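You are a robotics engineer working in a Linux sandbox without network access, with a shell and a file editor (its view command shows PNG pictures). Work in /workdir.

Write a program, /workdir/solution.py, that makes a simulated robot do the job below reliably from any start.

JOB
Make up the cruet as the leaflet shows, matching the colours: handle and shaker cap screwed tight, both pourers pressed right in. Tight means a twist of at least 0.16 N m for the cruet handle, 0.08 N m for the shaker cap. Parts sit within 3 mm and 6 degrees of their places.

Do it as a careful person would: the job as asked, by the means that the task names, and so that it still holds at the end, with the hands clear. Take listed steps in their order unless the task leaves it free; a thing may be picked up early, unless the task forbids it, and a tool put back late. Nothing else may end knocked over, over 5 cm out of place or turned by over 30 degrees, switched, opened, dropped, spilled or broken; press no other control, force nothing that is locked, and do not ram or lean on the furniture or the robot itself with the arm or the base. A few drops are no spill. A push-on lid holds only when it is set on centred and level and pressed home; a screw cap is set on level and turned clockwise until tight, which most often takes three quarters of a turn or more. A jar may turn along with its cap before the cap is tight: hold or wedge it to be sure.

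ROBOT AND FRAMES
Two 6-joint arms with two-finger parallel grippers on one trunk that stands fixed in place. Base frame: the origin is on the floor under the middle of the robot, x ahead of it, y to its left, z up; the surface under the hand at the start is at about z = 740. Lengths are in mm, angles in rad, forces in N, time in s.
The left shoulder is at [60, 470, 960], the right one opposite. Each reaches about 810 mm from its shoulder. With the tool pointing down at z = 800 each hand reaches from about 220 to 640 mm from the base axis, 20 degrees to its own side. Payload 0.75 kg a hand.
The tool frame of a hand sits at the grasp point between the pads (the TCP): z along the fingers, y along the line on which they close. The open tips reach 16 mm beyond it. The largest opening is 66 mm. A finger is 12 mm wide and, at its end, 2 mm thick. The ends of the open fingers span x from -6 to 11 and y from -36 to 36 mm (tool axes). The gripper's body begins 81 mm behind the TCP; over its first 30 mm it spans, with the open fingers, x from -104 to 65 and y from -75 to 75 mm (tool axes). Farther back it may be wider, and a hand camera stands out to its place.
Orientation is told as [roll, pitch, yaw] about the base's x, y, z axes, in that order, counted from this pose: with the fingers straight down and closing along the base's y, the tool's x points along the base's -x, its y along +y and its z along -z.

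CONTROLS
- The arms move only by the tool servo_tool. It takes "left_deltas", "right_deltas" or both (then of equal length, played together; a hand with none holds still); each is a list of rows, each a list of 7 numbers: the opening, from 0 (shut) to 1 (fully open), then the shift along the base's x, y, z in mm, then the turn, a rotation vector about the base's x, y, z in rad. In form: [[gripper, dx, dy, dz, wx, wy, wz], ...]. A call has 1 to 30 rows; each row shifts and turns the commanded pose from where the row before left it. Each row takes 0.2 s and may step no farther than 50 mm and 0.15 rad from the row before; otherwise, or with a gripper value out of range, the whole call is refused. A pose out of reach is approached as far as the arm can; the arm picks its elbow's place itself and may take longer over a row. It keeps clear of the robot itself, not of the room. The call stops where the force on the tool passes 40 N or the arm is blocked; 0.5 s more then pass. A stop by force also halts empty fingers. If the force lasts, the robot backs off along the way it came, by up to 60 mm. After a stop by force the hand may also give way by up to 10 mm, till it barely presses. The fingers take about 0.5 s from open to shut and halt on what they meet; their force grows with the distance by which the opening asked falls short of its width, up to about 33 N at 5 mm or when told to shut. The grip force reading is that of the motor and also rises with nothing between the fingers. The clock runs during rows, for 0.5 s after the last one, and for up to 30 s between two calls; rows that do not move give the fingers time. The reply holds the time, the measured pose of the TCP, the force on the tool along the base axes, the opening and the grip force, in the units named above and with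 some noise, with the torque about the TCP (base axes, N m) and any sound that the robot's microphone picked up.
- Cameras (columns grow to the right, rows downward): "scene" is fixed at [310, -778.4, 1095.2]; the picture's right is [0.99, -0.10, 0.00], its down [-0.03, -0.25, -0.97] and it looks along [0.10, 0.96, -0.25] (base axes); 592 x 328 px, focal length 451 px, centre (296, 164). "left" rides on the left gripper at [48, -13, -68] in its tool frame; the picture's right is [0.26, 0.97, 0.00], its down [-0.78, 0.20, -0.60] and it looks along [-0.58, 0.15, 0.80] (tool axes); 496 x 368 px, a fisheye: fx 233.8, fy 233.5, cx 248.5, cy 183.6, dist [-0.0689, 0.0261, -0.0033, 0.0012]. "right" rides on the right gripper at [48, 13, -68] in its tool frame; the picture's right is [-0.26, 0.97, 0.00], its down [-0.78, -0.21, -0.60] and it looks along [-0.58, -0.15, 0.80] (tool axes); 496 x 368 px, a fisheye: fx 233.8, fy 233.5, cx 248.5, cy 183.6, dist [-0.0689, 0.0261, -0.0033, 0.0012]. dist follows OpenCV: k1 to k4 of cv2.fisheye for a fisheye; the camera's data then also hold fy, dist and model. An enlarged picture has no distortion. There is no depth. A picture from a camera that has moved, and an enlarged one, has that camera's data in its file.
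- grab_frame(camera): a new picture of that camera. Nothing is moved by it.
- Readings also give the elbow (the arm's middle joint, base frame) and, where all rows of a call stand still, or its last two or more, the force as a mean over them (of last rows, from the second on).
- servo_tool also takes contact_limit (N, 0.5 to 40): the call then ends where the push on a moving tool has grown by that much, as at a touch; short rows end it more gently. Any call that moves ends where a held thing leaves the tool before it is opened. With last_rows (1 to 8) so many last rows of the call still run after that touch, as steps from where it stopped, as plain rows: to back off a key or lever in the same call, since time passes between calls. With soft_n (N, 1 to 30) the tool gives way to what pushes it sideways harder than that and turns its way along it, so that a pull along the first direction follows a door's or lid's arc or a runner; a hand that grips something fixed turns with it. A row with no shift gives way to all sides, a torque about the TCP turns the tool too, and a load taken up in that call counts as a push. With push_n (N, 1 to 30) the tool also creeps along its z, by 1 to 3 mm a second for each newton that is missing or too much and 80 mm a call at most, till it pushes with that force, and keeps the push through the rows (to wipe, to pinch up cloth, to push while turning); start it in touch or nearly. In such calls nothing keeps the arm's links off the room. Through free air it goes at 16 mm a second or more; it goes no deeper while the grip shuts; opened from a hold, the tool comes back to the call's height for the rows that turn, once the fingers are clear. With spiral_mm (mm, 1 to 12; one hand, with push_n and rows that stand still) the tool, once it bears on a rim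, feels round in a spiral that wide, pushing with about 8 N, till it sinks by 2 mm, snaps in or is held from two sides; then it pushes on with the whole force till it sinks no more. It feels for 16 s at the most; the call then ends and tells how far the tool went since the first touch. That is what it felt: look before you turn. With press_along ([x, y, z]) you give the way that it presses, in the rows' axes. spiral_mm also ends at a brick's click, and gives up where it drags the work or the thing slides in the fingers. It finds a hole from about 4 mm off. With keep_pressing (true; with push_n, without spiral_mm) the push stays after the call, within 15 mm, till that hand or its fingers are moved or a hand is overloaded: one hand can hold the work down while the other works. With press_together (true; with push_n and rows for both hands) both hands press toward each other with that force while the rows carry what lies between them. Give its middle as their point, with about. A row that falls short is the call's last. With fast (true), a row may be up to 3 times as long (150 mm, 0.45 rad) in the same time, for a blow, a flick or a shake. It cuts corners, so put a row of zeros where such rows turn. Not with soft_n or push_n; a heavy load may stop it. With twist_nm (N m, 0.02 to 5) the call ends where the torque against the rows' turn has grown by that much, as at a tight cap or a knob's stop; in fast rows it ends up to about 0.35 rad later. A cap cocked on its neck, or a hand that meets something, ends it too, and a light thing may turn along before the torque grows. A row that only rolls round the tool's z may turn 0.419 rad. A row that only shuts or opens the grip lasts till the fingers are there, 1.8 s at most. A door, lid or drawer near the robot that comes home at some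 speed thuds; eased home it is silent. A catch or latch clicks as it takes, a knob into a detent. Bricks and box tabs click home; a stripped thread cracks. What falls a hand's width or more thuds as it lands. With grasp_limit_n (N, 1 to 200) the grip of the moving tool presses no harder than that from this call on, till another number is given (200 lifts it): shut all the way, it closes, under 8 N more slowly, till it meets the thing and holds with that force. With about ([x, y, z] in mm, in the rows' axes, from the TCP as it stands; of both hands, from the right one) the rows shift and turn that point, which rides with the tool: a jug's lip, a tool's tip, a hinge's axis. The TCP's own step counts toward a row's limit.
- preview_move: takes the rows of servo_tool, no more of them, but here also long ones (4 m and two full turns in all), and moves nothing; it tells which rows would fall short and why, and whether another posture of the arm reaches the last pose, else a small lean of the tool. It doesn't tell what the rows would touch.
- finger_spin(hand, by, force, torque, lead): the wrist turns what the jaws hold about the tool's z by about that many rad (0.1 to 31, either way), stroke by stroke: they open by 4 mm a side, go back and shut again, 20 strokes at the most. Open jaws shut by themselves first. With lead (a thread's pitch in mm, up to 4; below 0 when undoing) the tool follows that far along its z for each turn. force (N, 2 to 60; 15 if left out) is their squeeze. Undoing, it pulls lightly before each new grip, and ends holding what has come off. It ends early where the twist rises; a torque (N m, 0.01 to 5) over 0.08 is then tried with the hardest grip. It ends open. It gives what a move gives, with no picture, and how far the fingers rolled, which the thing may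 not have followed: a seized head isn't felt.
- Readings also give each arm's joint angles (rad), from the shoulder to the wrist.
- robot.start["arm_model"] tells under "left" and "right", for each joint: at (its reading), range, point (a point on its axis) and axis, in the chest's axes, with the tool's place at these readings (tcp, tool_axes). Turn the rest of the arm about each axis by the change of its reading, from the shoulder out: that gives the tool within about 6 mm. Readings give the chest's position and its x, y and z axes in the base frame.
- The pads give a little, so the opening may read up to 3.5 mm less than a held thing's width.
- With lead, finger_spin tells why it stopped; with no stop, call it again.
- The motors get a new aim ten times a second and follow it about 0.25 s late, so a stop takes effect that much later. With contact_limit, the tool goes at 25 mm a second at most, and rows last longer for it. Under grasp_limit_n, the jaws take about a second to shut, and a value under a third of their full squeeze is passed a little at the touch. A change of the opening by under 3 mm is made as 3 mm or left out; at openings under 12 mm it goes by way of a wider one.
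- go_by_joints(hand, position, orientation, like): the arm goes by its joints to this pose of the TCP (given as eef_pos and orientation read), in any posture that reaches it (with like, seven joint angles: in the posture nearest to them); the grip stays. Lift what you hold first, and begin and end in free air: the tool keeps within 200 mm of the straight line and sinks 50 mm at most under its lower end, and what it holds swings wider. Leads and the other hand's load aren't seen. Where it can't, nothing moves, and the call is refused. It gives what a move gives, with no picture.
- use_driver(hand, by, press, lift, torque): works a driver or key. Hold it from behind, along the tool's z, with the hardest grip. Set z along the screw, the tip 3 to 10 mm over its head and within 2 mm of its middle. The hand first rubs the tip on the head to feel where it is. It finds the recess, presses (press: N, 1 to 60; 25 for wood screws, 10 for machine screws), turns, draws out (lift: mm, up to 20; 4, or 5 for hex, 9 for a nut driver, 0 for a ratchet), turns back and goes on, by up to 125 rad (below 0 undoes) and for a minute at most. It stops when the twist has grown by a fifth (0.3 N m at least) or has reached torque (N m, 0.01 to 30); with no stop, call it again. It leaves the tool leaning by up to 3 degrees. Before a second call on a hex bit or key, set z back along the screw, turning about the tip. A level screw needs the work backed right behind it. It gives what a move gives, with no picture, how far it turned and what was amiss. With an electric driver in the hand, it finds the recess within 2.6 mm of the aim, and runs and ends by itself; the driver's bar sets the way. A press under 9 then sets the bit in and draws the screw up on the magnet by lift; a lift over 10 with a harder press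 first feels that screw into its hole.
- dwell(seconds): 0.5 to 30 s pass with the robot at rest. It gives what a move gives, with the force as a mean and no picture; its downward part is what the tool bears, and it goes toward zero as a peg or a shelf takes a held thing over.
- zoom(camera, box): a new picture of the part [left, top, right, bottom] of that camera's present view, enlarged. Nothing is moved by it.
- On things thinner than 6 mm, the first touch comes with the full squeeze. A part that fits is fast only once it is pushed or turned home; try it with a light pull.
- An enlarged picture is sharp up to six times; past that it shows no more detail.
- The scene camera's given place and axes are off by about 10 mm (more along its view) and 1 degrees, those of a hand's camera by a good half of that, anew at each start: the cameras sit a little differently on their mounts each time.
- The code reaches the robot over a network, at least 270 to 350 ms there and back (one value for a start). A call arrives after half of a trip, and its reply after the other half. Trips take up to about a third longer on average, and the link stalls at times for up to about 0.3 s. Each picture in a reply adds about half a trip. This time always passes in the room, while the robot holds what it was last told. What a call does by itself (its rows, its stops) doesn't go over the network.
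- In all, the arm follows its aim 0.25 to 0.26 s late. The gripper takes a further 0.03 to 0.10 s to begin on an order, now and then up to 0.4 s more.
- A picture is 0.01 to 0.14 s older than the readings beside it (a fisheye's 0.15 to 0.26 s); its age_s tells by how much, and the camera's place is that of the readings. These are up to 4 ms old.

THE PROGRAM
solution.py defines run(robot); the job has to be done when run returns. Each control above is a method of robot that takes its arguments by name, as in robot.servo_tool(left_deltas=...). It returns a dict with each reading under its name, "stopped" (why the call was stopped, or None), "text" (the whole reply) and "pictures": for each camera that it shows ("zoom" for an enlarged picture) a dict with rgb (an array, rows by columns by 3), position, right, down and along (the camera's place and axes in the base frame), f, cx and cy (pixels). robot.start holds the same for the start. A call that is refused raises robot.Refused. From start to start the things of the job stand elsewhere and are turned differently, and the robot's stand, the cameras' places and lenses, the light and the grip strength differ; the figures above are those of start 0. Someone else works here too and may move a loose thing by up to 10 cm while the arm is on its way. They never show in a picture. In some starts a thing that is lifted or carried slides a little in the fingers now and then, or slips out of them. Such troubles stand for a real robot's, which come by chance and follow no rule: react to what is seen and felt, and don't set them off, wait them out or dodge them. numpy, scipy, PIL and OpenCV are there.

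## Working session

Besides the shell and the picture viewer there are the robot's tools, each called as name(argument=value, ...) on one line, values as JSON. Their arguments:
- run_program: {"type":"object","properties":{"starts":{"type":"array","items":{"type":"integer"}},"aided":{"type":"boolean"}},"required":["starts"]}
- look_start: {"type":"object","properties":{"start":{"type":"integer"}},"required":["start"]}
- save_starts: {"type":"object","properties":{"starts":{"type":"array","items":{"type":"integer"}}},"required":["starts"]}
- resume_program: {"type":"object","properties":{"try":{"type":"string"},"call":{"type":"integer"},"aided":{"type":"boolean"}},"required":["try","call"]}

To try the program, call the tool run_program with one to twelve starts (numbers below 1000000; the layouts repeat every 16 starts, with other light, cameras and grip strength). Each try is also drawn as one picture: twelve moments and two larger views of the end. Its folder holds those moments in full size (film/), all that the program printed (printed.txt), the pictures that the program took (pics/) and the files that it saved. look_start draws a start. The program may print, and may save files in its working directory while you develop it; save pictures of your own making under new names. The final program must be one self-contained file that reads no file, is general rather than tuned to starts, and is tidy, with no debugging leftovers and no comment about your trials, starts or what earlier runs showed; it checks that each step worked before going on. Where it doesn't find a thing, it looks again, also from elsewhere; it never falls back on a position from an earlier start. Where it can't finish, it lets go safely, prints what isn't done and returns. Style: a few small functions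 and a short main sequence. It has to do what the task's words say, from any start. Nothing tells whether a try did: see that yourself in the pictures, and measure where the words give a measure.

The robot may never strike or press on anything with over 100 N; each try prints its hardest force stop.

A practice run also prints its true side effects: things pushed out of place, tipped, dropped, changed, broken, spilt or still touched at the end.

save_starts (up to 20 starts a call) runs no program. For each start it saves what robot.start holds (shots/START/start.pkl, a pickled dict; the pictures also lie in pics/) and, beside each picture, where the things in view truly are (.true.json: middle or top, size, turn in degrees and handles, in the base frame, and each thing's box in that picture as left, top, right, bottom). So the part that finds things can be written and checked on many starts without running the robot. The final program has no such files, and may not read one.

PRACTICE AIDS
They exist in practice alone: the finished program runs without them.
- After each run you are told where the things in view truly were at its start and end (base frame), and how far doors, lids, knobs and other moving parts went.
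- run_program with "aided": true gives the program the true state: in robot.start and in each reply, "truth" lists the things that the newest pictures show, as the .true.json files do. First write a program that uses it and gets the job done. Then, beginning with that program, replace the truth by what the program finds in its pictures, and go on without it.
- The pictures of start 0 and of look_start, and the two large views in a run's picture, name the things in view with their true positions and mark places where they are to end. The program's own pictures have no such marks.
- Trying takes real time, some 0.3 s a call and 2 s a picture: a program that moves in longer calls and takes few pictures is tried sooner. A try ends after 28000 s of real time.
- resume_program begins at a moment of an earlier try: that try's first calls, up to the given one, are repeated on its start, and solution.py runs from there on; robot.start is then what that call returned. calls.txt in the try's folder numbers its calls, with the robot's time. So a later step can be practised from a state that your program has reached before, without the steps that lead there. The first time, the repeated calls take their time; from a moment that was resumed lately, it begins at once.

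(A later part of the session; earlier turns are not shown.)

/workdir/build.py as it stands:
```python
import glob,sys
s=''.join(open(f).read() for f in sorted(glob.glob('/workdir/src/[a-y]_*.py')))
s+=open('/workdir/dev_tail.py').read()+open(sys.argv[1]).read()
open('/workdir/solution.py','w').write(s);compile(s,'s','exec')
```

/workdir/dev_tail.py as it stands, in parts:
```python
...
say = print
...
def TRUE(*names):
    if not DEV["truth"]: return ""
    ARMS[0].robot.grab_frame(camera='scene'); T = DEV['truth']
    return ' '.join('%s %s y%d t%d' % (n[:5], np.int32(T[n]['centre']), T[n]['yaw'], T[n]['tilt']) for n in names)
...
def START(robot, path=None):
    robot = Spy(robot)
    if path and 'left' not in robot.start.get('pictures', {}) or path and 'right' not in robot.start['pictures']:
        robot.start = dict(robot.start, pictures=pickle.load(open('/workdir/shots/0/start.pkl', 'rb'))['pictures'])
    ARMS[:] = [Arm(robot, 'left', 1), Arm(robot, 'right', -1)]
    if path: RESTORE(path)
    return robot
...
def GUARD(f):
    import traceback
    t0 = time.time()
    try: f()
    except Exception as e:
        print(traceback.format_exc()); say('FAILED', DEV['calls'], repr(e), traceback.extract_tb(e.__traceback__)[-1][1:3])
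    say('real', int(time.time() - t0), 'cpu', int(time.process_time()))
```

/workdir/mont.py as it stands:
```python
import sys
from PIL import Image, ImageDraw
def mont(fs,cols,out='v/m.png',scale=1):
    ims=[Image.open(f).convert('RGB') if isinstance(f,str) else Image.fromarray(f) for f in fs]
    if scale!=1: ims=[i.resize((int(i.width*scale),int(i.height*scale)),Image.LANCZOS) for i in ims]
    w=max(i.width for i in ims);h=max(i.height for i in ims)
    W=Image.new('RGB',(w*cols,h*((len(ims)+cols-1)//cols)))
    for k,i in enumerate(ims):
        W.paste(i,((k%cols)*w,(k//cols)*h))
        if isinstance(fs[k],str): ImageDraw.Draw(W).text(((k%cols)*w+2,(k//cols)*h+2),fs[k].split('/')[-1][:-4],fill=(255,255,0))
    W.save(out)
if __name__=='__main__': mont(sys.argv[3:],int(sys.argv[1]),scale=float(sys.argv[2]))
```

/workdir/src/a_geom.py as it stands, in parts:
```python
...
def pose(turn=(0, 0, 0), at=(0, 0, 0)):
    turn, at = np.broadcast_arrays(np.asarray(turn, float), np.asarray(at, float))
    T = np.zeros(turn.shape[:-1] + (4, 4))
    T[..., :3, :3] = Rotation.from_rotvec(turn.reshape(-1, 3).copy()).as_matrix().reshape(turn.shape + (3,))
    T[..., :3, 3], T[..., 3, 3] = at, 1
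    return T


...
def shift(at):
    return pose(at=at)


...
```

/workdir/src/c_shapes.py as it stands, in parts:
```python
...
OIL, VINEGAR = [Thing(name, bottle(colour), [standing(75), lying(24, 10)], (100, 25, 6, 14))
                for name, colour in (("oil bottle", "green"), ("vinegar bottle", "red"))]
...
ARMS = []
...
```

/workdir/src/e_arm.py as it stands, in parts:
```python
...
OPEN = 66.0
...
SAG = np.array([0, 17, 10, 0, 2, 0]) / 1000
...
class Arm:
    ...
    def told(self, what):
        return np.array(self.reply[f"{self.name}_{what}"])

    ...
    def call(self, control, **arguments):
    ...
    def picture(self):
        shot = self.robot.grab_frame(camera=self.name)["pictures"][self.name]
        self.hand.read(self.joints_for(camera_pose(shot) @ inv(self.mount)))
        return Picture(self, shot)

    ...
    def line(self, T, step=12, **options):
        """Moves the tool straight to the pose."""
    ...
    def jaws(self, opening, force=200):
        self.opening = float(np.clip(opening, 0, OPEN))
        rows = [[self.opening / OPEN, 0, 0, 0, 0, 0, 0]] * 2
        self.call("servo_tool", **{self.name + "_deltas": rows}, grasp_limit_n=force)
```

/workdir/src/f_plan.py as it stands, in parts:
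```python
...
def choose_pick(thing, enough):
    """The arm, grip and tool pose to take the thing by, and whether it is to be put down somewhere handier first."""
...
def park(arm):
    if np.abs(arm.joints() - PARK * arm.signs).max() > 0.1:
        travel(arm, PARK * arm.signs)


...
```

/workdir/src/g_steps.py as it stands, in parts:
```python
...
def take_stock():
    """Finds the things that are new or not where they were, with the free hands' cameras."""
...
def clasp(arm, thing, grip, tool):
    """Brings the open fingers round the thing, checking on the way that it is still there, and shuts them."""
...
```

```bash
cd /workdir && grep -E "oil|vinegar|!!|Trouble" runs/030_start45/log.txt | sed -n '1,70p' | cut -c1-180
```

```text
find oil bottle [0.15, 0.69]
find vinegar bottle [0.16, 0.67]
  # stock oil bot err [-0.7  3.4 -0.1] tilt 0.1 0 true 466 307 793 yaw -8
  # stock vinegar err [ 4.3 -0.5 -0.1] tilt 0.3 0 true 527 -76 793 yaw 149
Trouble: no free way for the arm
  still oil bottle 0.67
  still vinegar bottle 0.68
  # stock oil bot err [ 0.   3.9 -0.3] tilt 0.3 0 true 466 307 793 yaw -8
  # stock vinegar err [ 5.   0.5 -0.4] tilt 0.1 0 true 527 -76 793 yaw 149
Trouble: no free way for the arm
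  still oil bottle 0.68
  still vinegar bottle 0.68
  # stock oil bot err [ 0.2  4.2 -0.4] tilt 0.3 0 true 466 307 793 yaw -8
  # stock vinegar err [ 4.8  0.8 -0.3] tilt 0.2 0 true 527 -76 793 yaw 149
 fetch oil bottle 3.2
 pick oil bottle left 25 tilt 0.0
  look 343 oilbot 0.63 oilbot*3 0.61 oilbot*8 0.60
  look 345 oilbot 0.66
  # at oil bot err [-1.2  2.  -0.3] tilt 0.1 0 true 466 307 793 yaw -8
  look 354 oilbot 0.69
  # lifted oil bot err [-1.6  1.6  0.9] tilt 0.3 0 true 464 308 831 yaw -8
Trouble: the oil bottle slipped out of the fingers
  still vinegar bottle 0.67
find oil bottle [0.16, 0.22, 0.2, 0.16, 0.14, 0.64]
  # stock oil bot err [-0.6  1.3 -0.5] tilt 90.4 90 true 463 230 764 yaw 1
  # stock vinegar err [ 4.5  0.5 -0.3] tilt 0.1 0 true 527 -76 793 yaw 149
 fetch oil bottle 2.41
 pick oil bottle left 25 tilt 75.0
  look 391 oilbot 0.81
  look 393 oilbot 0.65
  # at oil bot err [-1.7  1.1 -0.9] tilt 90.4 90 true 463 230 764 yaw 1
  look 402 oilbot 0.77
  # lifted oil bot err [-0.7  1.  -0.4] tilt 90.4 90 true 462 231 801 yaw 1
  look 407 stand 0.65/- stand*3 0.65/- stand*8 0.65/- oilbot 0.68/0.66
  look 410 stand 0.65/0.69 stand*3 0.64/0.75 stand*8 0.65/0.69 oilbot 0.66/0.75
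  # over oil bot err [0.1 2.2 1.1] tilt 1.5 0 true 370 183 835 yaw -33
  look 426 stand 0.65/0.65 stand*3 0.67/0.64 stand*8 0.66/0.63 oilbot 0.81/0.72
  # down oil bot err [-0.6  2.5  1.3] tilt 1.8 0 true 371 181 807 yaw -35
MARK down oil bottle call 426 t 923.9
  look 431 stand 0.69/0.62 stand*3 0.69/0.63 oilbot 0.67/0.55 oilbot*3 0.75/0.51 oilbot*8 0.73/0.52
  # released oil bot err [0.2 2.3 1.1] tilt 2.1 0 true 371 182 807 yaw -35
MARK mounted oil bottle call 431 t 930.8
  # done oil bot err [0.2 2.3 1.1] tilt 2.1 0 true 371 182 807 yaw -35
  off seat oil bottle 3.6 1.1 2.0
MARK done oil bottle call 431 t 930.8
 fetch vinegar bottle 3.04
 pick vinegar bottle right 25 tilt 15.0
  look 437 vinegar 0.66
  look 439 vinegar 0.72
  # at vinegar err [ 3.3  0.5 -0.3] tilt 0.1 0 true 527 -76 793 yaw 149
  look 449 vinegar 0.71
  # lifted vinegar err [2.7 0.4 0.8] tilt 0.4 0 true 526 -77 827 yaw 148
Trouble: the vinegar bottle slipped out of the fingers
  still oil bottle 0.69
find vinegar bottle [0.19, 0.64]
  # stock oil bot err [-0.6  0.9  1.1] tilt 0.6 0 true 371 182 807 yaw -35
  # stock vinegar err [ 3.5  0.6 -0.4] tilt 0.0 0 true 501 -64 793 yaw 141
  off seat oil bottle 0.6 1.0 0.5
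 fetch vinegar bottle 3.04
 pick vinegar bottle right 25 tilt 15.0
  look 485 vinegar 0.71
  look 487 vinegar 0.71
  # at vinegar err [ 2.2 -0.2 -0.3] tilt 0.1 0 true 501 -64 793 yaw 141
  look 498 vinegar 0.77
  # lifted vinegar err [2.  0.2 0.8] tilt 0.8 1 true 499 -69 825 yaw 141
  look 502 stand 0.67/0.76 vinegar 0.63/0.74 vinegar*3 0.64/0.74 vinegar*8 0.66/0.75
  look 505 stand 0.63/0.72 stand*3 0.63/0.73 stand*8 0.63/0.73 vinegar 0.67/0.79
  # over vinegar err [ 0.1 -0.6  1.8] tilt 0.5 0 true 348 70 836 yaw -160
  look 519 stand 0.65/0.68 vinegar 0.68/0.74
  # down vinegar err [ 0.5 -0.1  1.4] tilt 0.1 0 true 347 69 807 yaw -160
```

```bash
cd /workdir && awk '$1>=556 && $1<=568' runs/037_start68/trace.txt; sed -n '556,569p' runs/037_start68/calls.txt; python3 mont.py 2 0.8 runs/037_start68/look530_0.jpg runs/037_start68/look536_0.jpg runs/037_start68/look536_1.jpg runs/037_start68/look568_0.jpg; grep -n "still oil" runs/037_start68/log.txt | head -4
```

```text
557     glide 23.9 inf [ 0.3 -0.6  0.  -7.7 -1.1 -9.9] [-3.   2.4  0.2]
558     glide 20.6 17.9 [-2.7  2.   0.  -3.4  8.1  6. ] [ 1.5 -0.7  1.9]
559     glide 14.6 11.9 [-0.6  0.5  0.  -7.4  2.8 -2.5] [-0.1  0.   1.5]
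560     glide 9.2 7.0 [-0.6  1.4  0.  -8.2  1.  -2.5] [2.  1.  1.4]
561     glide 5.3 4.0 [  0.1   0.5   0.  -10.1  -2.4  -6.2] [0.4 2.  0.8]
562     glide 3.9 2.0 [ -0.1   0.9   0.  -10.6  -2.3  -2.9] [ 0.  -1.2  2. ]
563     glide 2.2 -0.0 [  0.1   0.7   0.  -11.   -2.5  -3.8] [ 0.6 -0.5  2. ]
564     glide 0.1 -2.0 [ -0.2   0.7   0.  -12.3  -2.7  -0.8] [ 0.9 -0.8  1.1]
556 1182.5 s servo_tool
557 1218.7 s servo_tool
558 1219.8 s servo_tool
559 1220.8 s servo_tool
560 1222.1 s servo_tool
561 1223.2 s servo_tool
562 1224.3 s servo_tool
563 1225.3 s servo_tool
564 1226.4 s servo_tool
565 1227.9 s servo_tool
566 1229.3 s servo_tool
567 1231.0 s servo_tool
568 1231.3 s grab_frame
569 1237.9 s servo_tool
65:  still oil bottle 0.68
374:  still oil bottle 0.08
375:  still oil bottle 0.09
578:  still oil bottle 0.29
```

View /workdir/v/m.png

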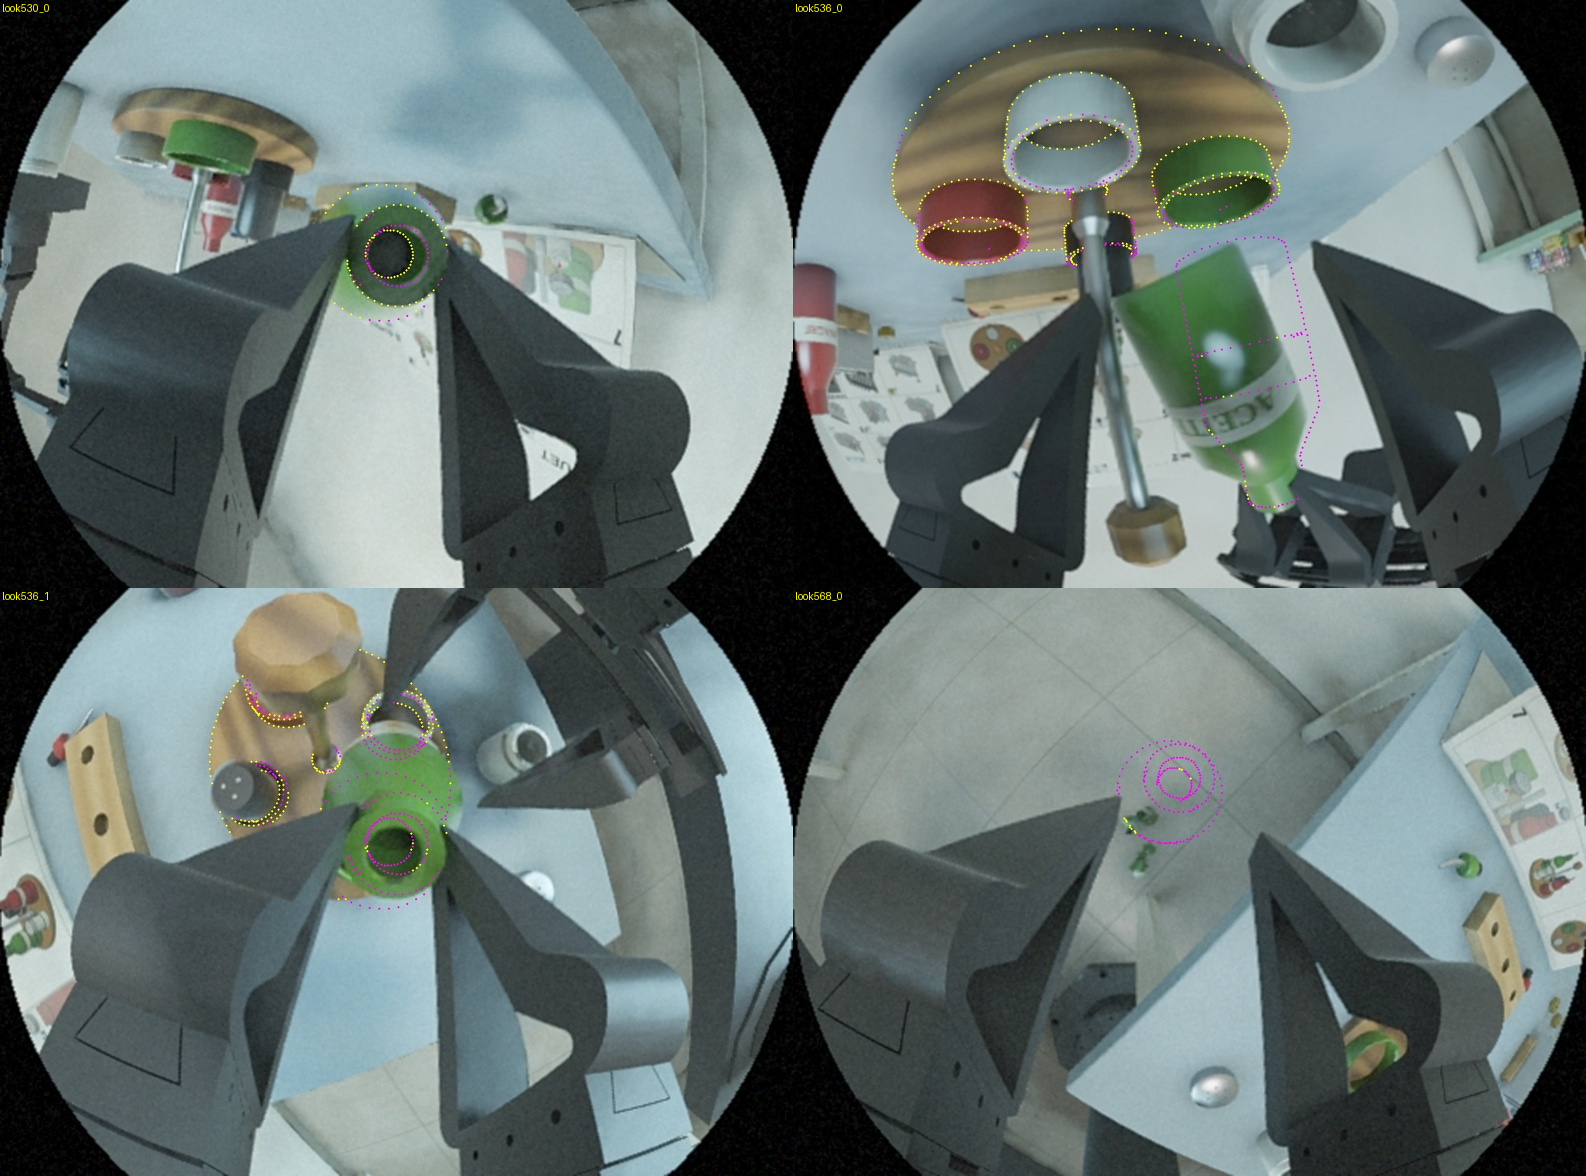

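```bash
cd /workdir && cat > m2.py <<'E'
def main():
    take_stock()
    rng = np.random.default_rng(int(abs(ARMS[0].told('eef_pos').sum() * 1000 + ARMS[1].told('elbow').sum() * 77)))
    for thing in (OIL, VINEGAR):
        arm, grip, tool, _ = choose_pick(thing, 0.1)
        clasp(arm, thing, grip, tool)
        h, moving = rng.uniform(30, 75), rng.random() < 0.6
        arm.line(shift(h * Z) @ arm.hand.pose())
        before = TRUE(thing.name)
        if moving:
            arm.line(shift([0, 20 * arm.side, 0]) @ arm.hand.pose())
            o = 50 / OPEN
            arm.call('servo_tool', **{arm.name + '_deltas': [[0, 0, -16 * arm.side, 0, 0, 0, 0]] + [[o, 0, -16 * arm.side, 0, 0, 0, 0]] * 2 + [[o, 0, 0, 0, 0, 0, 0]] * 6})
            arm.opening = 50; arm.aim = arm.hand.q - SAG
        else:
            arm.jaws(50)
        text = arm.reply['text']
        arm.call('dwell', seconds=2)
        text += arm.reply['text']
        arm.line(shift(45 * Z) @ arm.hand.pose())
        arm.picture()
        say(before, 'moving' if moving else 'still', 'CRASH' if 'crash' in text else 'ok', TRUE(thing.name))
        park(arm)
def run(robot):
    START(robot)
    GUARD(main)
E
python3 build.py m2.py
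```

```text
(no output)
```

run_program(starts=[0,1,2,3,4,5,6,7,9,10,11,12], aided=true)

```text
start 0: the program ran to its end; ended at 151 s after 73 calls; force stops 0; side effects: none; picture: runs/038_start0/film.png
truly, at the start (base frame, mm): cruet stand middle [460.0, 23.0, 756.0], turned -89.0 degrees; oil bottle middle [465.0, 197.0, 793.0], turned 21.0 degrees; vinegar bottle middle [369.0, -204.0, 793.0], turned -140.0 degrees; salt shaker middle [398.0, 200.0, 767.0], turned -84.0 degrees; pepper pot middle [473.0, -201.0, 769.0], turned -108.0 degrees; cruet handle middle [593.0, 25.0, 826.0], turned 90.0 degrees; green pourer middle [607.0, 204.0, 751.0], turned 176.0 degrees; red pourer middle [607.0, -108.0, 751.0], turned 88.0 degrees; shaker cap middle [340.0, 141.0, 747.0], turned 75.0 degrees; burner bar middle [583.0, -258.0, 775.0], turned -90.0 degrees; burner bar middle [583.0, -292.0, 775.0], turned -90.0 degrees; burner bar middle [583.0, -326.0, 775.0], turned -90.0 degrees; slotted block middle [583.0, -292.0, 751.0], turned -90.0 degrees; cruet parts block middle [593.0, 25.0, 751.0], turned -90.0 degrees; thumb nut middle [698.0, -275.0, 747.0], turned 90.0 degrees
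truly, at the end (base frame, mm): cruet stand middle [460.0, 23.0, 756.0], turned -89.0 degrees; oil bottle middle [463.0, 199.0, 793.0], turned 21.0 degrees; vinegar bottle middle [368.0, -209.0, 793.0], turned -145.0 degrees; salt shaker middle [398.0, 200.0, 767.0], turned -84.0 degrees; pepper pot middle [473.0, -201.0, 769.0], turned -108.0 degrees; cruet handle middle [593.0, 25.0, 826.0], turned 90.0 degrees; green pourer middle [607.0, 204.0, 751.0], turned 176.0 degrees; red pourer middle [607.0, -108.0, 751.0], turned 88.0 degrees; shaker cap middle [340.0, 141.0, 747.0], turned 75.0 degrees; burner bar middle [583.0, -326.0, 775.0], turned -90.0 degrees; burner bar middle [583.0, -292.0, 775.0], turned -90.0 degrees; burner bar middle [583.0, -258.0, 775.0], turned -90.0 degrees
oil b [463 199 826] y21 t0 still ok oil b [463 199 793] y21 t0
vineg [ 368 -209  793] y-145 t0 still ok vineg [ 368 -209  793] y-145 t0
real 224 cpu 23

start 1: the program ran to its end; ended at 151 s after 75 calls; force stops 0; side effects: none; picture: runs/038_start1/film.png
truly, at the start (base frame, mm): cruet stand middle [351.0, 85.0, 756.0], turned -97.0 degrees; oil bottle middle [481.0, 235.0, 793.0], turned 90.0 degrees; vinegar bottle middle [412.0, -128.0, 793.0], turned -18.0 degrees; salt shaker middle [402.0, 271.0, 767.0], turned -80.0 degrees; pepper pot middle [539.0, -120.0, 769.0], turned 74.0 degrees; cruet handle middle [543.0, 75.0, 826.0], turned 90.0 degrees; green pourer middle [565.0, 216.0, 751.0], turned -118.0 degrees; red pourer middle [485.0, 76.0, 751.0], turned 164.0 degrees; shaker cap middle [277.0, 248.0, 747.0], turned 85.0 degrees; cruet parts block middle [543.0, 75.0, 751.0], turned -90.0 degrees; burner bar middle [533.0, -208.0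, 775.0], turned -90.0 degrees; burner bar middle [533.0, -242.0, 775.0], turned -90.0 degrees; cruet leaflet middle [725.0, 83.0, 873.0], turned -86.0 degrees; burner bar middle [533.0, -276.0, 775.0], turned -90.0 degrees; slotted block middle [533.0, -242.0, 751.0], turned -90.0 degrees
truly, at the end (base frame, mm): cruet stand middle [351.0, 85.0, 756.0], turned -97.0 degrees; oil bottle middle [477.0, 237.0, 793.0], turned 90.0 degrees; vinegar bottle middle [459.0, -77.0, 764.0], turned -34.0 degrees; salt shaker middle [402.0, 271.0, 767.0], turned -80.0 degrees; pepper pot middle [539.0, -120.0, 769.0], turned 74.0 degrees; cruet handle middle [543.0, 75.0, 826.0], turned 90.0 degrees; green pourer middle [565.0, 216.0, 751.0], turned -118.0 degrees; red pourer middle [485.0, 76.0, 751.0], turned 164.0 degrees; shaker cap middle [277.0, 248.0, 747.0], turned 85.0 degrees; burner bar middle [533.0, -276.0, 775.0], turned -90.0 degrees; burner bar middle [533.0, -242.0, 775.0], turned -90.0 degrees; burner frame middle [555.0, -450.0, 794.0], turned -90.0 degrees; burner bar middle [533.0, -208.0, 775.0], turned -90.0 degrees; slotted block middle [533.0, -242.0, 751.0], turned -90.0 degrees
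oil b [478 237 858] y90 t1 still ok oil b [477 237 793] y90 t0
vineg [ 412 -130  855] y-22 t0 moving ok vineg [459 -77 764] y-34 t90
real 229 cpu 22

start 2: the program ran to its end; ended at 154 s after 75 calls; force stops 0; side effects: none; picture: runs/038_start2/film.png
truly, at the start (base frame, mm): cruet stand middle [373.0, 19.0, 756.0], turned -99.0 degrees; oil bottle middle [460.0, 195.0, 793.0], turned 83.0 degrees; vinegar bottle middle [307.0, -189.0, 793.0], turned 62.0 degrees; salt shaker middle [372.0, 241.0, 767.0], turned -154.0 degrees; pepper pot middle [382.0, -170.0, 769.0], turned 7.0 degrees; cruet handle middle [558.0, 65.0, 826.0], turned 74.0 degrees; green pourer middle [579.0, 179.0, 751.0], turned -9.0 degrees; red pourer middle [498.0, -165.0, 751.0], turned -101.0 degrees; shaker cap middle [250.0, 173.0, 747.0], turned 80.0 degrees; burner bar middle [533.0, -258.0, 775.0], turned -90.0 degrees; cruet parts block middle [558.0, 65.0, 751.0], turned -106.0 degrees; burner bar middle [533.0, -292.0, 775.0], turned -90.0 degrees; burner bar middle [533.0, -326.0, 775.0], turned -90.0 degrees; slotted block middle [533.0, -292.0, 751.0], turned -90.0 degrees; thumb nut middle [648.0, -275.0, 747.0], turned 90.0 degrees
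truly, at the end (base frame, mm): cruet stand middle [373.0, 19.0, 756.0], turned -99.0 degrees; oil bottle middle [458.0, 196.0, 793.0], turned 83.0 degrees; vinegar bottle middle [308.0, -205.0, 793.0], turned 62.0 degrees; salt shaker middle [372.0, 241.0, 767.0], turned -154.0 degrees; pepper pot middle [382.0, -170.0, 769.0], turned 7.0 degrees; cruet handle middle [558.0, 65.0, 826.0], turned 74.0 degrees; green pourer middle [579.0, 179.0, 751.0], turned -9.0 degrees; red pourer middle [498.0, -165.0, 751.0], turned -101.0 degrees; shaker cap middle [250.0, 173.0, 747.0], turned 80.0 degrees; burner bar middle [533.0, -326.0, 775.0], turned -90.0 degrees; burner bar middle [533.0, -292.0, 775.0], turned -90.0 degrees; burner bar middle [533.0, -258.0, 775.0], turned -90.0 degrees; slotted block middle [533.0, -292.0, 751.0], turned -90.0 degrees; burner frame middle [555.0, -500.0, 794.0], turned -90.0 degrees
oil b [457 196 848] y83 t1 still ok oil b [458 196 793] y83 t0
vineg [ 304 -190  837] y63 t1 moving ok vineg [ 308 -205  793] y62 t0
real 252 cpu 22

start 3: the program ran to its end; ended at 157 s after 74 calls; force stops 0; side effects: none; picture: runs/038_start3/film.png
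truly, at the start (base frame, mm): cruet stand middle [353.0, 10.0, 756.0], turned -84.0 degrees; oil bottle middle [408.0, 199.0, 793.0], turned 103.0 degrees; vinegar bottle middle [501.0, -148.0, 793.0], turned 77.0 degrees; salt shaker middle [329.0, 230.0, 767.0], turned 165.0 degrees; pepper pot middle [482.0, -66.0, 769.0], turned 33.0 degrees; cruet handle middle [522.0, 74.0, 826.0], turned 103.0 degrees; green pourer middle [525.0, 176.0, 751.0], turned 95.0 degrees; red pourer middle [554.0, -79.0, 751.0], turned 84.0 degrees; shaker cap middle [261.0, 159.0, 747.0], turned -176.0 degrees; cruet parts block middle [522.0, 74.0, 751.0], turned -77.0 degrees; burner bar middle [533.0, -258.0, 775.0], turned -90.0 degrees; burner bar middle [533.0, -292.0, 775.0], turned -90.0 degrees; slotted block middle [533.0, -292.0, 751.0], turned -90.0 degrees; burner bar middle [533.0, -326.0, 775.0], turned -90.0 degrees; cruet leaflet middle [720.0, 18.0, 873.0], turned -85.0 degrees; thumb nut middle [648.0, -275.0, 747.0], turned 90.0 degrees
truly, at the end (base frame, mm): cruet stand middle [353.0, 10.0, 756.0], turned -84.0 degrees; oil bottle middle [405.0, 201.0, 793.0], turned 103.0 degrees; vinegar bottle middle [507.0, -163.0, 793.0], turned 76.0 degrees; salt shaker middle [329.0, 230.0, 767.0], turned 165.0 degrees; pepper pot middle [482.0, -66.0, 769.0], turned 33.0 degrees; cruet handle middle [522.0, 74.0, 826.0], turned 103.0 degrees; green pourer middle [525.0, 176.0, 751.0], turned 95.0 degrees; red pourer middle [554.0, -79.0, 751.0], turned 84.0 degrees; shaker cap middle [261.0, 159.0, 747.0], turned -176.0 degrees; burner bar middle [533.0, -326.0, 775.0], turned -90.0 degrees; burner bar middle [533.0, -292.0, 775.0], turned -90.0 degrees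; burner bar middle [533.0, -258.0, 775.0], turned -90.0 degrees; slotted block middle [533.0, -292.0, 751.0], turned -90.0 degrees; burner frame middle [555.0, -500.0, 794.0], turned -90.0 degrees
oil b [406 199 839] y104 t1 still ok oil b [405 201 793] y103 t0
vineg [ 499 -150  835] y76 t1 moving ok vineg [ 507 -163  793] y76 t0
real 244 cpu 23

start 4: the program ran to its end; ended at 158 s after 74 calls; force stops 0; side effects: none; picture: runs/038_start4/film.png
truly, at the start (base frame, mm): cruet stand middle [440.0, 23.0, 756.0], turned -87.0 degrees; oil bottle middle [488.0, 221.0, 793.0], turned -74.0 degrees; vinegar bottle middle [481.0, -196.0, 793.0], turned -173.0 degrees; salt shaker middle [314.0, 85.0, 767.0], turned -75.0 degrees; pepper pot middle [395.0, -189.0, 769.0], turned -67.0 degrees; cruet handle middle [542.0, 76.0, 753.0], turned -87.0 degrees; green pourer middle [613.0, 145.0, 751.0], turned -145.0 degrees; red pourer middle [622.0, -95.0, 751.0], turned -82.0 degrees; shaker cap middle [333.0, 186.0, 747.0], turned 107.0 degrees; burner bar middle [583.0, -258.0, 775.0], turned -90.0 degrees; burner bar middle [583.0, -292.0, 775.0], turned -90.0 degrees; burner bar middle [583.0, -326.0, 775.0], turned -90.0 degrees; slotted block middle [583.0, -292.0, 751.0], turned -90.0 degrees; cruet parts block middle [599.0, 1.0, 751.0], turned -91.0 degrees; thumb nut middle [698.0, -275.0, 747.0], turned 90.0 degrees; thumb nut middle [698.0, -335.0, 747.0], turned 90.0 degrees
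truly, at the end (base frame, mm): cruet stand middle [440.0, 23.0, 756.0], turned -87.0 degrees; oil bottle middle [491.0, 238.0, 793.0], turned -67.0 degrees; vinegar bottle middle [480.0, -217.0, 793.0], turned -174.0 degrees; salt shaker middle [314.0, 85.0, 767.0], turned -75.0 degrees; pepper pot middle [395.0, -189.0, 769.0], turned -67.0 degrees; cruet handle middle [542.0, 76.0, 753.0], turned -87.0 degrees; green pourer middle [613.0, 145.0, 751.0], turned -145.0 degrees; red pourer middle [622.0, -95.0, 751.0], turned -82.0 degrees; shaker cap middle [333.0, 186.0, 747.0], turned 107.0 degrees; burner bar middle [583.0, -326.0, 775.0], turned -90.0 degrees; burner bar middle [583.0, -292.0, 775.0], turned -90.0 degrees; burner bar middle [583.0, -258.0, 775.0], turned -90.0 degrees
oil b [488 219 837] y-67 t0 moving ok oil b [491 238 793] y-67 t0
vineg [ 478 -196  826] y-173 t0 moving ok vineg [ 480 -217  793] y-174 t0
real 253 cpu 26

start 5: the program ran to its end; ended at 158 s after 73 calls; force stops 0; side effects: cr oil broken; picture: runs/038_start5/film.png
truly, at the start (base frame, mm): cruet stand middle [398.0, 75.0, 756.0], turned -90.0 degrees; oil bottle middle [553.0, 236.0, 793.0], turned -75.0 degrees; vinegar bottle middle [259.0, -110.0, 793.0], turned 12.0 degrees; salt shaker middle [444.0, 262.0, 767.0], turned -128.0 degrees; pepper pot middle [398.0, -200.0, 769.0], turned -91.0 degrees; cruet handle middle [561.0, 85.0, 826.0], turned 87.0 degrees; green pourer middle [564.0, 144.0, 779.0], turned -93.0 degrees; red pourer middle [499.0, -102.0, 751.0], turned -110.0 degrees; shaker cap middle [339.0, 243.0, 747.0], turned 79.0 degrees; cruet parts block middle [561.0, 85.0, 751.0], turned -93.0 degrees; burner bar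 middle [533.0, -208.0, 775.0], turned -90.0 degrees; burner bar middle [533.0, -242.0, 775.0], turned -90.0 degrees; burner bar middle [533.0, -276.0, 775.0], turned -90.0 degrees; slotted block middle [533.0, -242.0, 751.0], turned -90.0 degrees
truly, at the end (base frame, mm): cruet stand middle [398.0, 75.0, 756.0], turned -90.0 degrees; vinegar bottle middle [260.0, -114.0, 793.0], turned 11.0 degrees; salt shaker middle [444.0, 262.0, 767.0], turned -128.0 degrees; pepper pot middle [398.0, -200.0, 769.0], turned -91.0 degrees; cruet handle middle [561.0, 85.0, 826.0], turned 87.0 degrees; green pourer middle [564.0, 144.0, 779.0], turned -93.0 degrees; red pourer middle [499.0, -102.0, 751.0], turned -110.0 degrees; shaker cap middle [339.0, 243.0, 747.0], turned 79.0 degrees; burner bar middle [533.0, -276.0, 775.0], turned -90.0 degrees; burner bar middle [533.0, -242.0, 775.0], turned -90.0 degrees; burner frame middle [555.0, -450.0, 794.0], turned -90.0 degrees; burner bar middle [533.0, -208.0, 775.0], turned -90.0 degrees; slotted block middle [533.0, -242.0, 751.0], turned -90.0 degrees
oil b [551 236 850] y-74 t1 moving CRASH oil b [ -8517   1254 -59981] y-100 t69
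vineg [ 259 -114  864] y11 t0 still ok vineg [ 260 -114  793] y11 t0
real 224 cpu 21

start 6: the program ran to its end; ended at 158 s after 75 calls; force stops 0; side effects: none; picture: runs/038_start6/film.png
truly, at the start (base frame, mm): cruet stand middle [448.0, 75.0, 756.0], turned -90.0 degrees; oil bottle middle [490.0, 249.0, 793.0], turned -106.0 degrees; vinegar bottle middle [497.0, -157.0, 793.0], turned -104.0 degrees; salt shaker middle [396.0, 248.0, 767.0], turned 116.0 degrees; pepper pot middle [294.0, -75.0, 769.0], turned -142.0 degrees; cruet handle middle [593.0, 75.0, 826.0], turned 90.0 degrees; green pourer middle [615.0, 206.0, 751.0], turned -133.0 degrees; red pourer middle [559.0, 0.0, 751.0], turned 21.0 degrees; shaker cap middle [285.0, 97.0, 747.0], turned 95.0 degrees; cruet parts block middle [593.0, 75.0, 751.0], turned -90.0 degrees; burner bar middle [583.0, -208.0, 775.0], turned -90.0 degrees; burner bar middle [583.0, -242.0, 775.0], turned -90.0 degrees; burner bar middle [583.0, -276.0, 775.0], turned -90.0 degrees; slotted block middle [583.0, -242.0, 751.0], turned -90.0 degrees
truly, at the end (base frame, mm): cruet stand middle [448.0, 75.0, 756.0], turned -90.0 degrees; oil bottle middle [491.0, 269.0, 793.0], turned -112.0 degrees; vinegar bottle middle [499.0, -176.0, 793.0], turned -104.0 degrees; salt shaker middle [396.0, 248.0, 767.0], turned 116.0 degrees; pepper pot middle [294.0, -75.0, 769.0], turned -142.0 degrees; cruet handle middle [593.0, 75.0, 826.0], turned 90.0 degrees; green pourer middle [615.0, 206.0, 751.0], turned -133.0 degrees; red pourer middle [559.0, 0.0, 751.0], turned 21.0 degrees; shaker cap middle [285.0, 97.0, 747.0], turned 95.0 degrees; burner bar middle [583.0, -276.0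, 775.0], turned -90.0 degrees; burner bar middle [583.0, -242.0, 775.0], turned -90.0 degrees
oil b [488 250 829] y-107 t0 moving ok oil b [491 269 793] y-112 t0
vineg [ 497 -158  821] y-104 t0 moving ok vineg [ 499 -176  793] y-104 t0
real 232 cpu 22

start 7: the program ran to its end; ended at 159 s after 75 calls; force stops 0; side effects: none; picture: runs/038_start7/film.png
truly, at the start (base frame, mm): cruet stand middle [384.0, 32.0, 756.0], turned -89.0 degrees; oil bottle middle [411.0, 209.0, 793.0], turned 51.0 degrees; vinegar bottle middle [463.0, -123.0, 793.0], turned -129.0 degrees; salt shaker middle [334.0, 227.0, 767.0], turned 91.0 degrees; pepper pot middle [299.0, -170.0, 769.0], turned 139.0 degrees; cruet handle middle [544.0, 75.0, 826.0], turned 92.0 degrees; green pourer middle [502.0, 131.0, 751.0], turned 148.0 degrees; red pourer middle [560.0, -154.0, 751.0], turned 82.0 degrees; shaker cap middle [263.0, 190.0, 747.0], turned 91.0 degrees; cruet parts block middle [544.0, 75.0, 751.0], turned -88.0 degrees; burner bar middle [533.0, -258.0, 775.0], turned -90.0 degrees; burner bar middle [533.0, -292.0, 775.0], turned -90.0 degrees; burner bar middle [533.0, -326.0, 775.0], turned -90.0 degrees; slotted block middle [533.0, -292.0, 751.0], turned -90.0 degrees; thumb nut middle [648.0, -275.0, 747.0], turned 90.0 degrees
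truly, at the end (base frame, mm): cruet stand middle [384.0, 32.0, 756.0], turned -89.0 degrees; oil bottle middle [412.0, 229.0, 793.0], turned 52.0 degrees; vinegar bottle middle [464.0, -145.0, 793.0], turned -129.0 degrees; salt shaker middle [334.0, 227.0, 767.0], turned 91.0 degrees; pepper pot middle [299.0, -170.0, 769.0], turned 139.0 degrees; cruet handle middle [544.0, 75.0, 826.0], turned 92.0 degrees; green pourer middle [502.0, 131.0, 751.0], turned 148.0 degrees; red pourer middle [560.0, -154.0, 751.0], turned 82.0 degrees; shaker cap middle [263.0, 190.0, 747.0], turned 91.0 degrees; burner bar middle [533.0, -326.0, 775.0], turned -90.0 degrees; burner bar middle [533.0, -292.0, 775.0], turned -90.0 degrees; burner bar middle [533.0, -258.0, 775.0], turned -90.0 degrees; slotted block middle [533.0, -292.0, 751.0], turned -90.0 degrees; burner frame middle [555.0, -500.0, 794.0], turned -90.0 degrees
oil b [409 210 848] y52 t0 moving ok oil b [412 229 793] y52 t0
vineg [ 462 -125  849] y-129 t1 moving ok vineg [ 464 -145  793] y-129 t0
real 232 cpu 25

start 9: the program ran to its end; ended at 167 s after 76 calls; force stops 0; side effects: none; picture: runs/038_start9/film.png
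truly, at the start (base frame, mm): cruet stand middle [384.0, -18.0, 756.0], turned -91.0 degrees; oil bottle middle [527.0, 145.0, 793.0], turned -176.0 degrees; vinegar bottle middle [423.0, -179.0, 793.0], turned 30.0 degrees; salt shaker middle [415.0, 164.0, 767.0], turned -164.0 degrees; pepper pot middle [347.0, -271.0, 769.0], turned 121.0 degrees; cruet handle middle [554.0, -15.0, 826.0], turned 87.0 degrees; green pourer middle [496.0, 49.0, 751.0], turned -22.0 degrees; red pourer middle [508.0, -207.0, 751.0], turned 141.0 degrees; shaker cap middle [246.0, 192.0, 747.0], turned 10.0 degrees; burner bar middle [533.0, -308.0, 775.0], turned -90.0 degrees; burner bar middle [533.0, -342.0, 775.0], turned -90.0 degrees; burner bar middle [533.0, -376.0, 775.0], turned -90.0 degrees; slotted block middle [533.0, -342.0, 751.0], turned -90.0 degrees; cruet parts block middle [554.0, -15.0, 751.0], turned -93.0 degrees; thumb nut middle [648.0, -325.0, 747.0], turned 90.0 degrees; thumb nut middle [648.0, -385.0, 747.0], turned 90.0 degrees
truly, at the end (base frame, mm): cruet stand middle [384.0, -18.0, 756.0], turned -91.0 degrees; oil bottle middle [525.0, 147.0, 793.0], turned -176.0 degrees; vinegar bottle middle [424.0, -199.0, 793.0], turned 29.0 degrees; salt shaker middle [415.0, 164.0, 767.0], turned -164.0 degrees; pepper pot middle [347.0, -271.0, 769.0], turned 121.0 degrees; cruet handle middle [554.0, -15.0, 826.0], turned 87.0 degrees; green pourer middle [496.0, 49.0, 751.0], turned -22.0 degrees; red pourer middle [508.0, -207.0, 751.0], turned 141.0 degrees; shaker cap middle [246.0, 192.0, 747.0], turned 10.0 degrees; burner bar middle [533.0, -376.0, 775.0], turned -90.0 degrees; burner bar middle [533.0, -342.0, 775.0], turned -90.0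 degrees; burner bar middle [533.0, -308.0, 775.0], turned -90.0 degrees; slotted block middle [533.0, -342.0, 751.0], turned -90.0 degrees
oil b [525 147 860] y-175 t1 still ok oil b [525 147 793] y-176 t0
vineg [ 420 -181  824] y29 t0 moving ok vineg [ 424 -199  793] y29 t0
real 256 cpu 26

start 10: the program ran to its end; ended at 148 s after 69 calls; force stops 0; side effects: none; picture: runs/038_start10/film.png
truly, at the start (base frame, mm): cruet stand middle [448.0, 25.0, 756.0], turned -90.0 degrees; oil bottle middle [318.0, 91.0, 793.0], turned -147.0 degrees; vinegar bottle middle [485.0, -128.0, 793.0], turned 38.0 degrees; salt shaker middle [456.0, 214.0, 767.0], turned 79.0 degrees; pepper pot middle [394.0, -151.0, 769.0], turned -10.0 degrees; cruet handle middle [597.0, 120.0, 826.0], turned 101.0 degrees; green pourer middle [586.0, 179.0, 779.0], turned -79.0 degrees; red pourer middle [585.0, -132.0, 751.0], turned 5.0 degrees; shaker cap middle [358.0, 221.0, 747.0], turned 58.0 degrees; cruet parts block middle [597.0, 120.0, 751.0], turned -79.0 degrees; burner bar middle [583.0, -258.0, 775.0], turned -90.0 degrees; burner bar middle [583.0, -292.0, 775.0], turned -90.0 degrees; burner bar middle [583.0, -326.0, 775.0], turned -90.0 degrees; slotted block middle [583.0, -292.0, 751.0], turned -90.0 degrees
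truly, at the end (base frame, mm): cruet stand middle [448.0, 25.0, 756.0], turned -90.0 degrees; oil bottle middle [318.0, 93.0, 793.0], turned -147.0 degrees; vinegar bottle middle [543.0, -87.0, 764.0], turned -52.0 degrees; salt shaker middle [456.0, 214.0, 767.0], turned 79.0 degrees; pepper pot middle [394.0, -151.0, 769.0], turned -10.0 degrees; cruet handle middle [597.0, 120.0, 826.0], turned 101.0 degrees; green pourer middle [586.0, 179.0, 779.0], turned -79.0 degrees; red pourer middle [588.0, -133.0, 752.0], turned -134.0 degrees; shaker cap middle [358.0, 221.0, 747.0], turned 58.0 degrees; burner bar middle [583.0, -258.0, 775.0], turned -90.0 degrees; burner bar middle [583.0, -292.0, 775.0], turned -90.0 degrees; slotted block middle [583.0, -292.0, 751.0], turned -90.0 degrees; burner bar middle [583.0, -326.0, 775.0], turned -90.0 degrees; cruet parts block middle [597.0, 120.0, 751.0], turned -79.0 degrees; thumb nut middle [698.0, -275.0, 747.0], turned 90.0 degrees; cruet leaflet middle [788.0, 25.0, 873.0], turned -90.0 degrees
oil b [318  93 852] y-147 t0 still ok oil b [318  93 793] y-147 t0
FAILED 69 Trouble('out of reach') (836, 'follow')
real 224 cpu 23

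start 11: the program ran to its end; ended at 155 s after 75 calls; force stops 0; side effects: none; picture: runs/038_start11/film.png
truly, at the start (base frame, mm): cruet stand middle [388.0, 79.0, 756.0], turned -102.0 degrees; oil bottle middle [437.0, 235.0, 793.0], turned -162.0 degrees; vinegar bottle middle [404.0, -212.0, 793.0], turned -38.0 degrees; salt shaker middle [251.0, 166.0, 767.0], turned 6.0 degrees; pepper pot middle [361.0, -71.0, 769.0], turned 76.0 degrees; cruet handle middle [563.0, 54.0, 826.0], turned 81.0 degrees; green pourer middle [572.0, 114.0, 779.0], turned -99.0 degrees; red pourer middle [548.0, -106.0, 751.0], turned 13.0 degrees; shaker cap middle [272.0, 244.0, 747.0], turned 71.0 degrees; cruet parts block middle [563.0, 54.0, 751.0], turned -99.0 degrees; burner bar middle [533.0, -208.0, 775.0], turned -90.0 degrees; cruet leaflet middle [714.0, 17.0, 873.0], turned -90.0 degrees; burner bar middle [533.0, -242.0, 775.0], turned -90.0 degrees; burner bar middle [533.0, -276.0, 775.0], turned -90.0 degrees; slotted block middle [533.0, -242.0, 751.0], turned -90.0 degrees
truly, at the end (base frame, mm): cruet stand middle [388.0, 79.0, 756.0], turned -102.0 degrees; oil bottle middle [437.0, 258.0, 793.0], turned -159.0 degrees; vinegar bottle middle [404.0, -231.0, 793.0], turned -39.0 degrees; salt shaker middle [251.0, 166.0, 767.0], turned 6.0 degrees; pepper pot middle [361.0, -71.0, 769.0], turned 76.0 degrees; cruet handle middle [563.0, 54.0, 826.0], turned 81.0 degrees; green pourer middle [572.0, 114.0, 779.0], turned -99.0 degrees; red pourer middle [548.0, -106.0, 751.0], turned 13.0 degrees; shaker cap middle [272.0, 244.0, 747.0], turned 71.0 degrees; burner bar middle [533.0, -276.0, 775.0], turned -90.0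 degrees; burner bar middle [533.0, -242.0, 775.0], turned -90.0 degrees; burner frame middle [555.0, -450.0, 794.0], turned -90.0 degrees; burner bar middle [533.0, -208.0, 775.0], turned -90.0 degrees; slotted block middle [533.0, -242.0, 751.0], turned -90.0 degrees
oil b [437 238 842] y-159 t1 moving ok oil b [437 258 793] y-159 t0
vineg [ 403 -214  855] y-38 t0 moving ok vineg [ 404 -231  793] y-39 t0
real 244 cpu 21

start 12: the program ran to its end; ended at 116 s after 50 calls; force stops 0; side effects: none; picture: runs/038_start12/film.png
truly, at the start (base frame, mm): cruet stand middle [367.0, 4.0, 756.0], turned 1.0 degrees; oil bottle middle [567.0, 143.0, 793.0], turned -3.0 degrees; vinegar bottle middle [416.0, -243.0, 793.0], turned 3.0 degrees; salt shaker middle [470.0, 128.0, 767.0], turned -90.0 degrees; pepper pot middle [332.0, -169.0, 769.0], turned 45.0 degrees; cruet handle middle [579.0, -60.0, 826.0], turned 77.0 degrees; green pourer middle [546.0, 70.0, 751.0], turned 68.0 degrees; red pourer middle [401.0, -129.0, 751.0], turned -144.0 degrees; shaker cap middle [261.0, 173.0, 747.0], turned 105.0 degrees; burner bar middle [533.0, -308.0, 775.0], turned -90.0 degrees; burner bar middle [533.0, -342.0, 775.0], turned -90.0 degrees; burner bar middle [533.0, -376.0, 775.0], turned -90.0 degrees; slotted block middle [533.0, -342.0, 751.0], turned -90.0 degrees; cruet parts block middle [579.0, -60.0, 751.0], turned -103.0 degrees; thumb nut middle [648.0, -325.0, 747.0], turned 90.0 degrees; thumb nut middle [648.0, -385.0, 747.0], turned 90.0 degrees
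truly, at the end (base frame, mm): cruet stand middle [367.0, 4.0, 756.0], turned 1.0 degrees; oil bottle middle [568.0, 162.0, 793.0], turned -1.0 degrees; vinegar bottle middle [416.0, -243.0, 793.0], turned 3.0 degrees; salt shaker middle [470.0, 128.0, 767.0], turned -90.0 degrees; pepper pot middle [332.0, -169.0, 769.0], turned 45.0 degrees; cruet handle middle [579.0, -60.0, 826.0], turned 77.0 degrees; green pourer middle [546.0, 70.0, 751.0], turned 68.0 degrees; red pourer middle [401.0, -129.0, 751.0], turned -144.0 degrees; shaker cap middle [261.0, 173.0, 747.0], turned 105.0 degrees; cruet parts block middle [579.0, -60.0, 751.0], turned -103.0 degrees; cruet leaflet middle [747.0, -69.0, 873.0], turned -92.0 degrees; burner bar middle [533.0, -376.0, 775.0], turned -90.0 degrees; burner bar middle [533.0, -342.0, 775.0], turned -90.0 degrees; burner bar middle [533.0, -308.0, 775.0], turned -90.0 degrees; slotted block middle [533.0, -342.0, 751.0], turned -90.0 degrees; burner frame middle [555.0, -550.0, 794.0], turned -90.0 degrees
FAILED 50 Trouble('out of reach') (836, 'follow')
real 212 cpu 21
```

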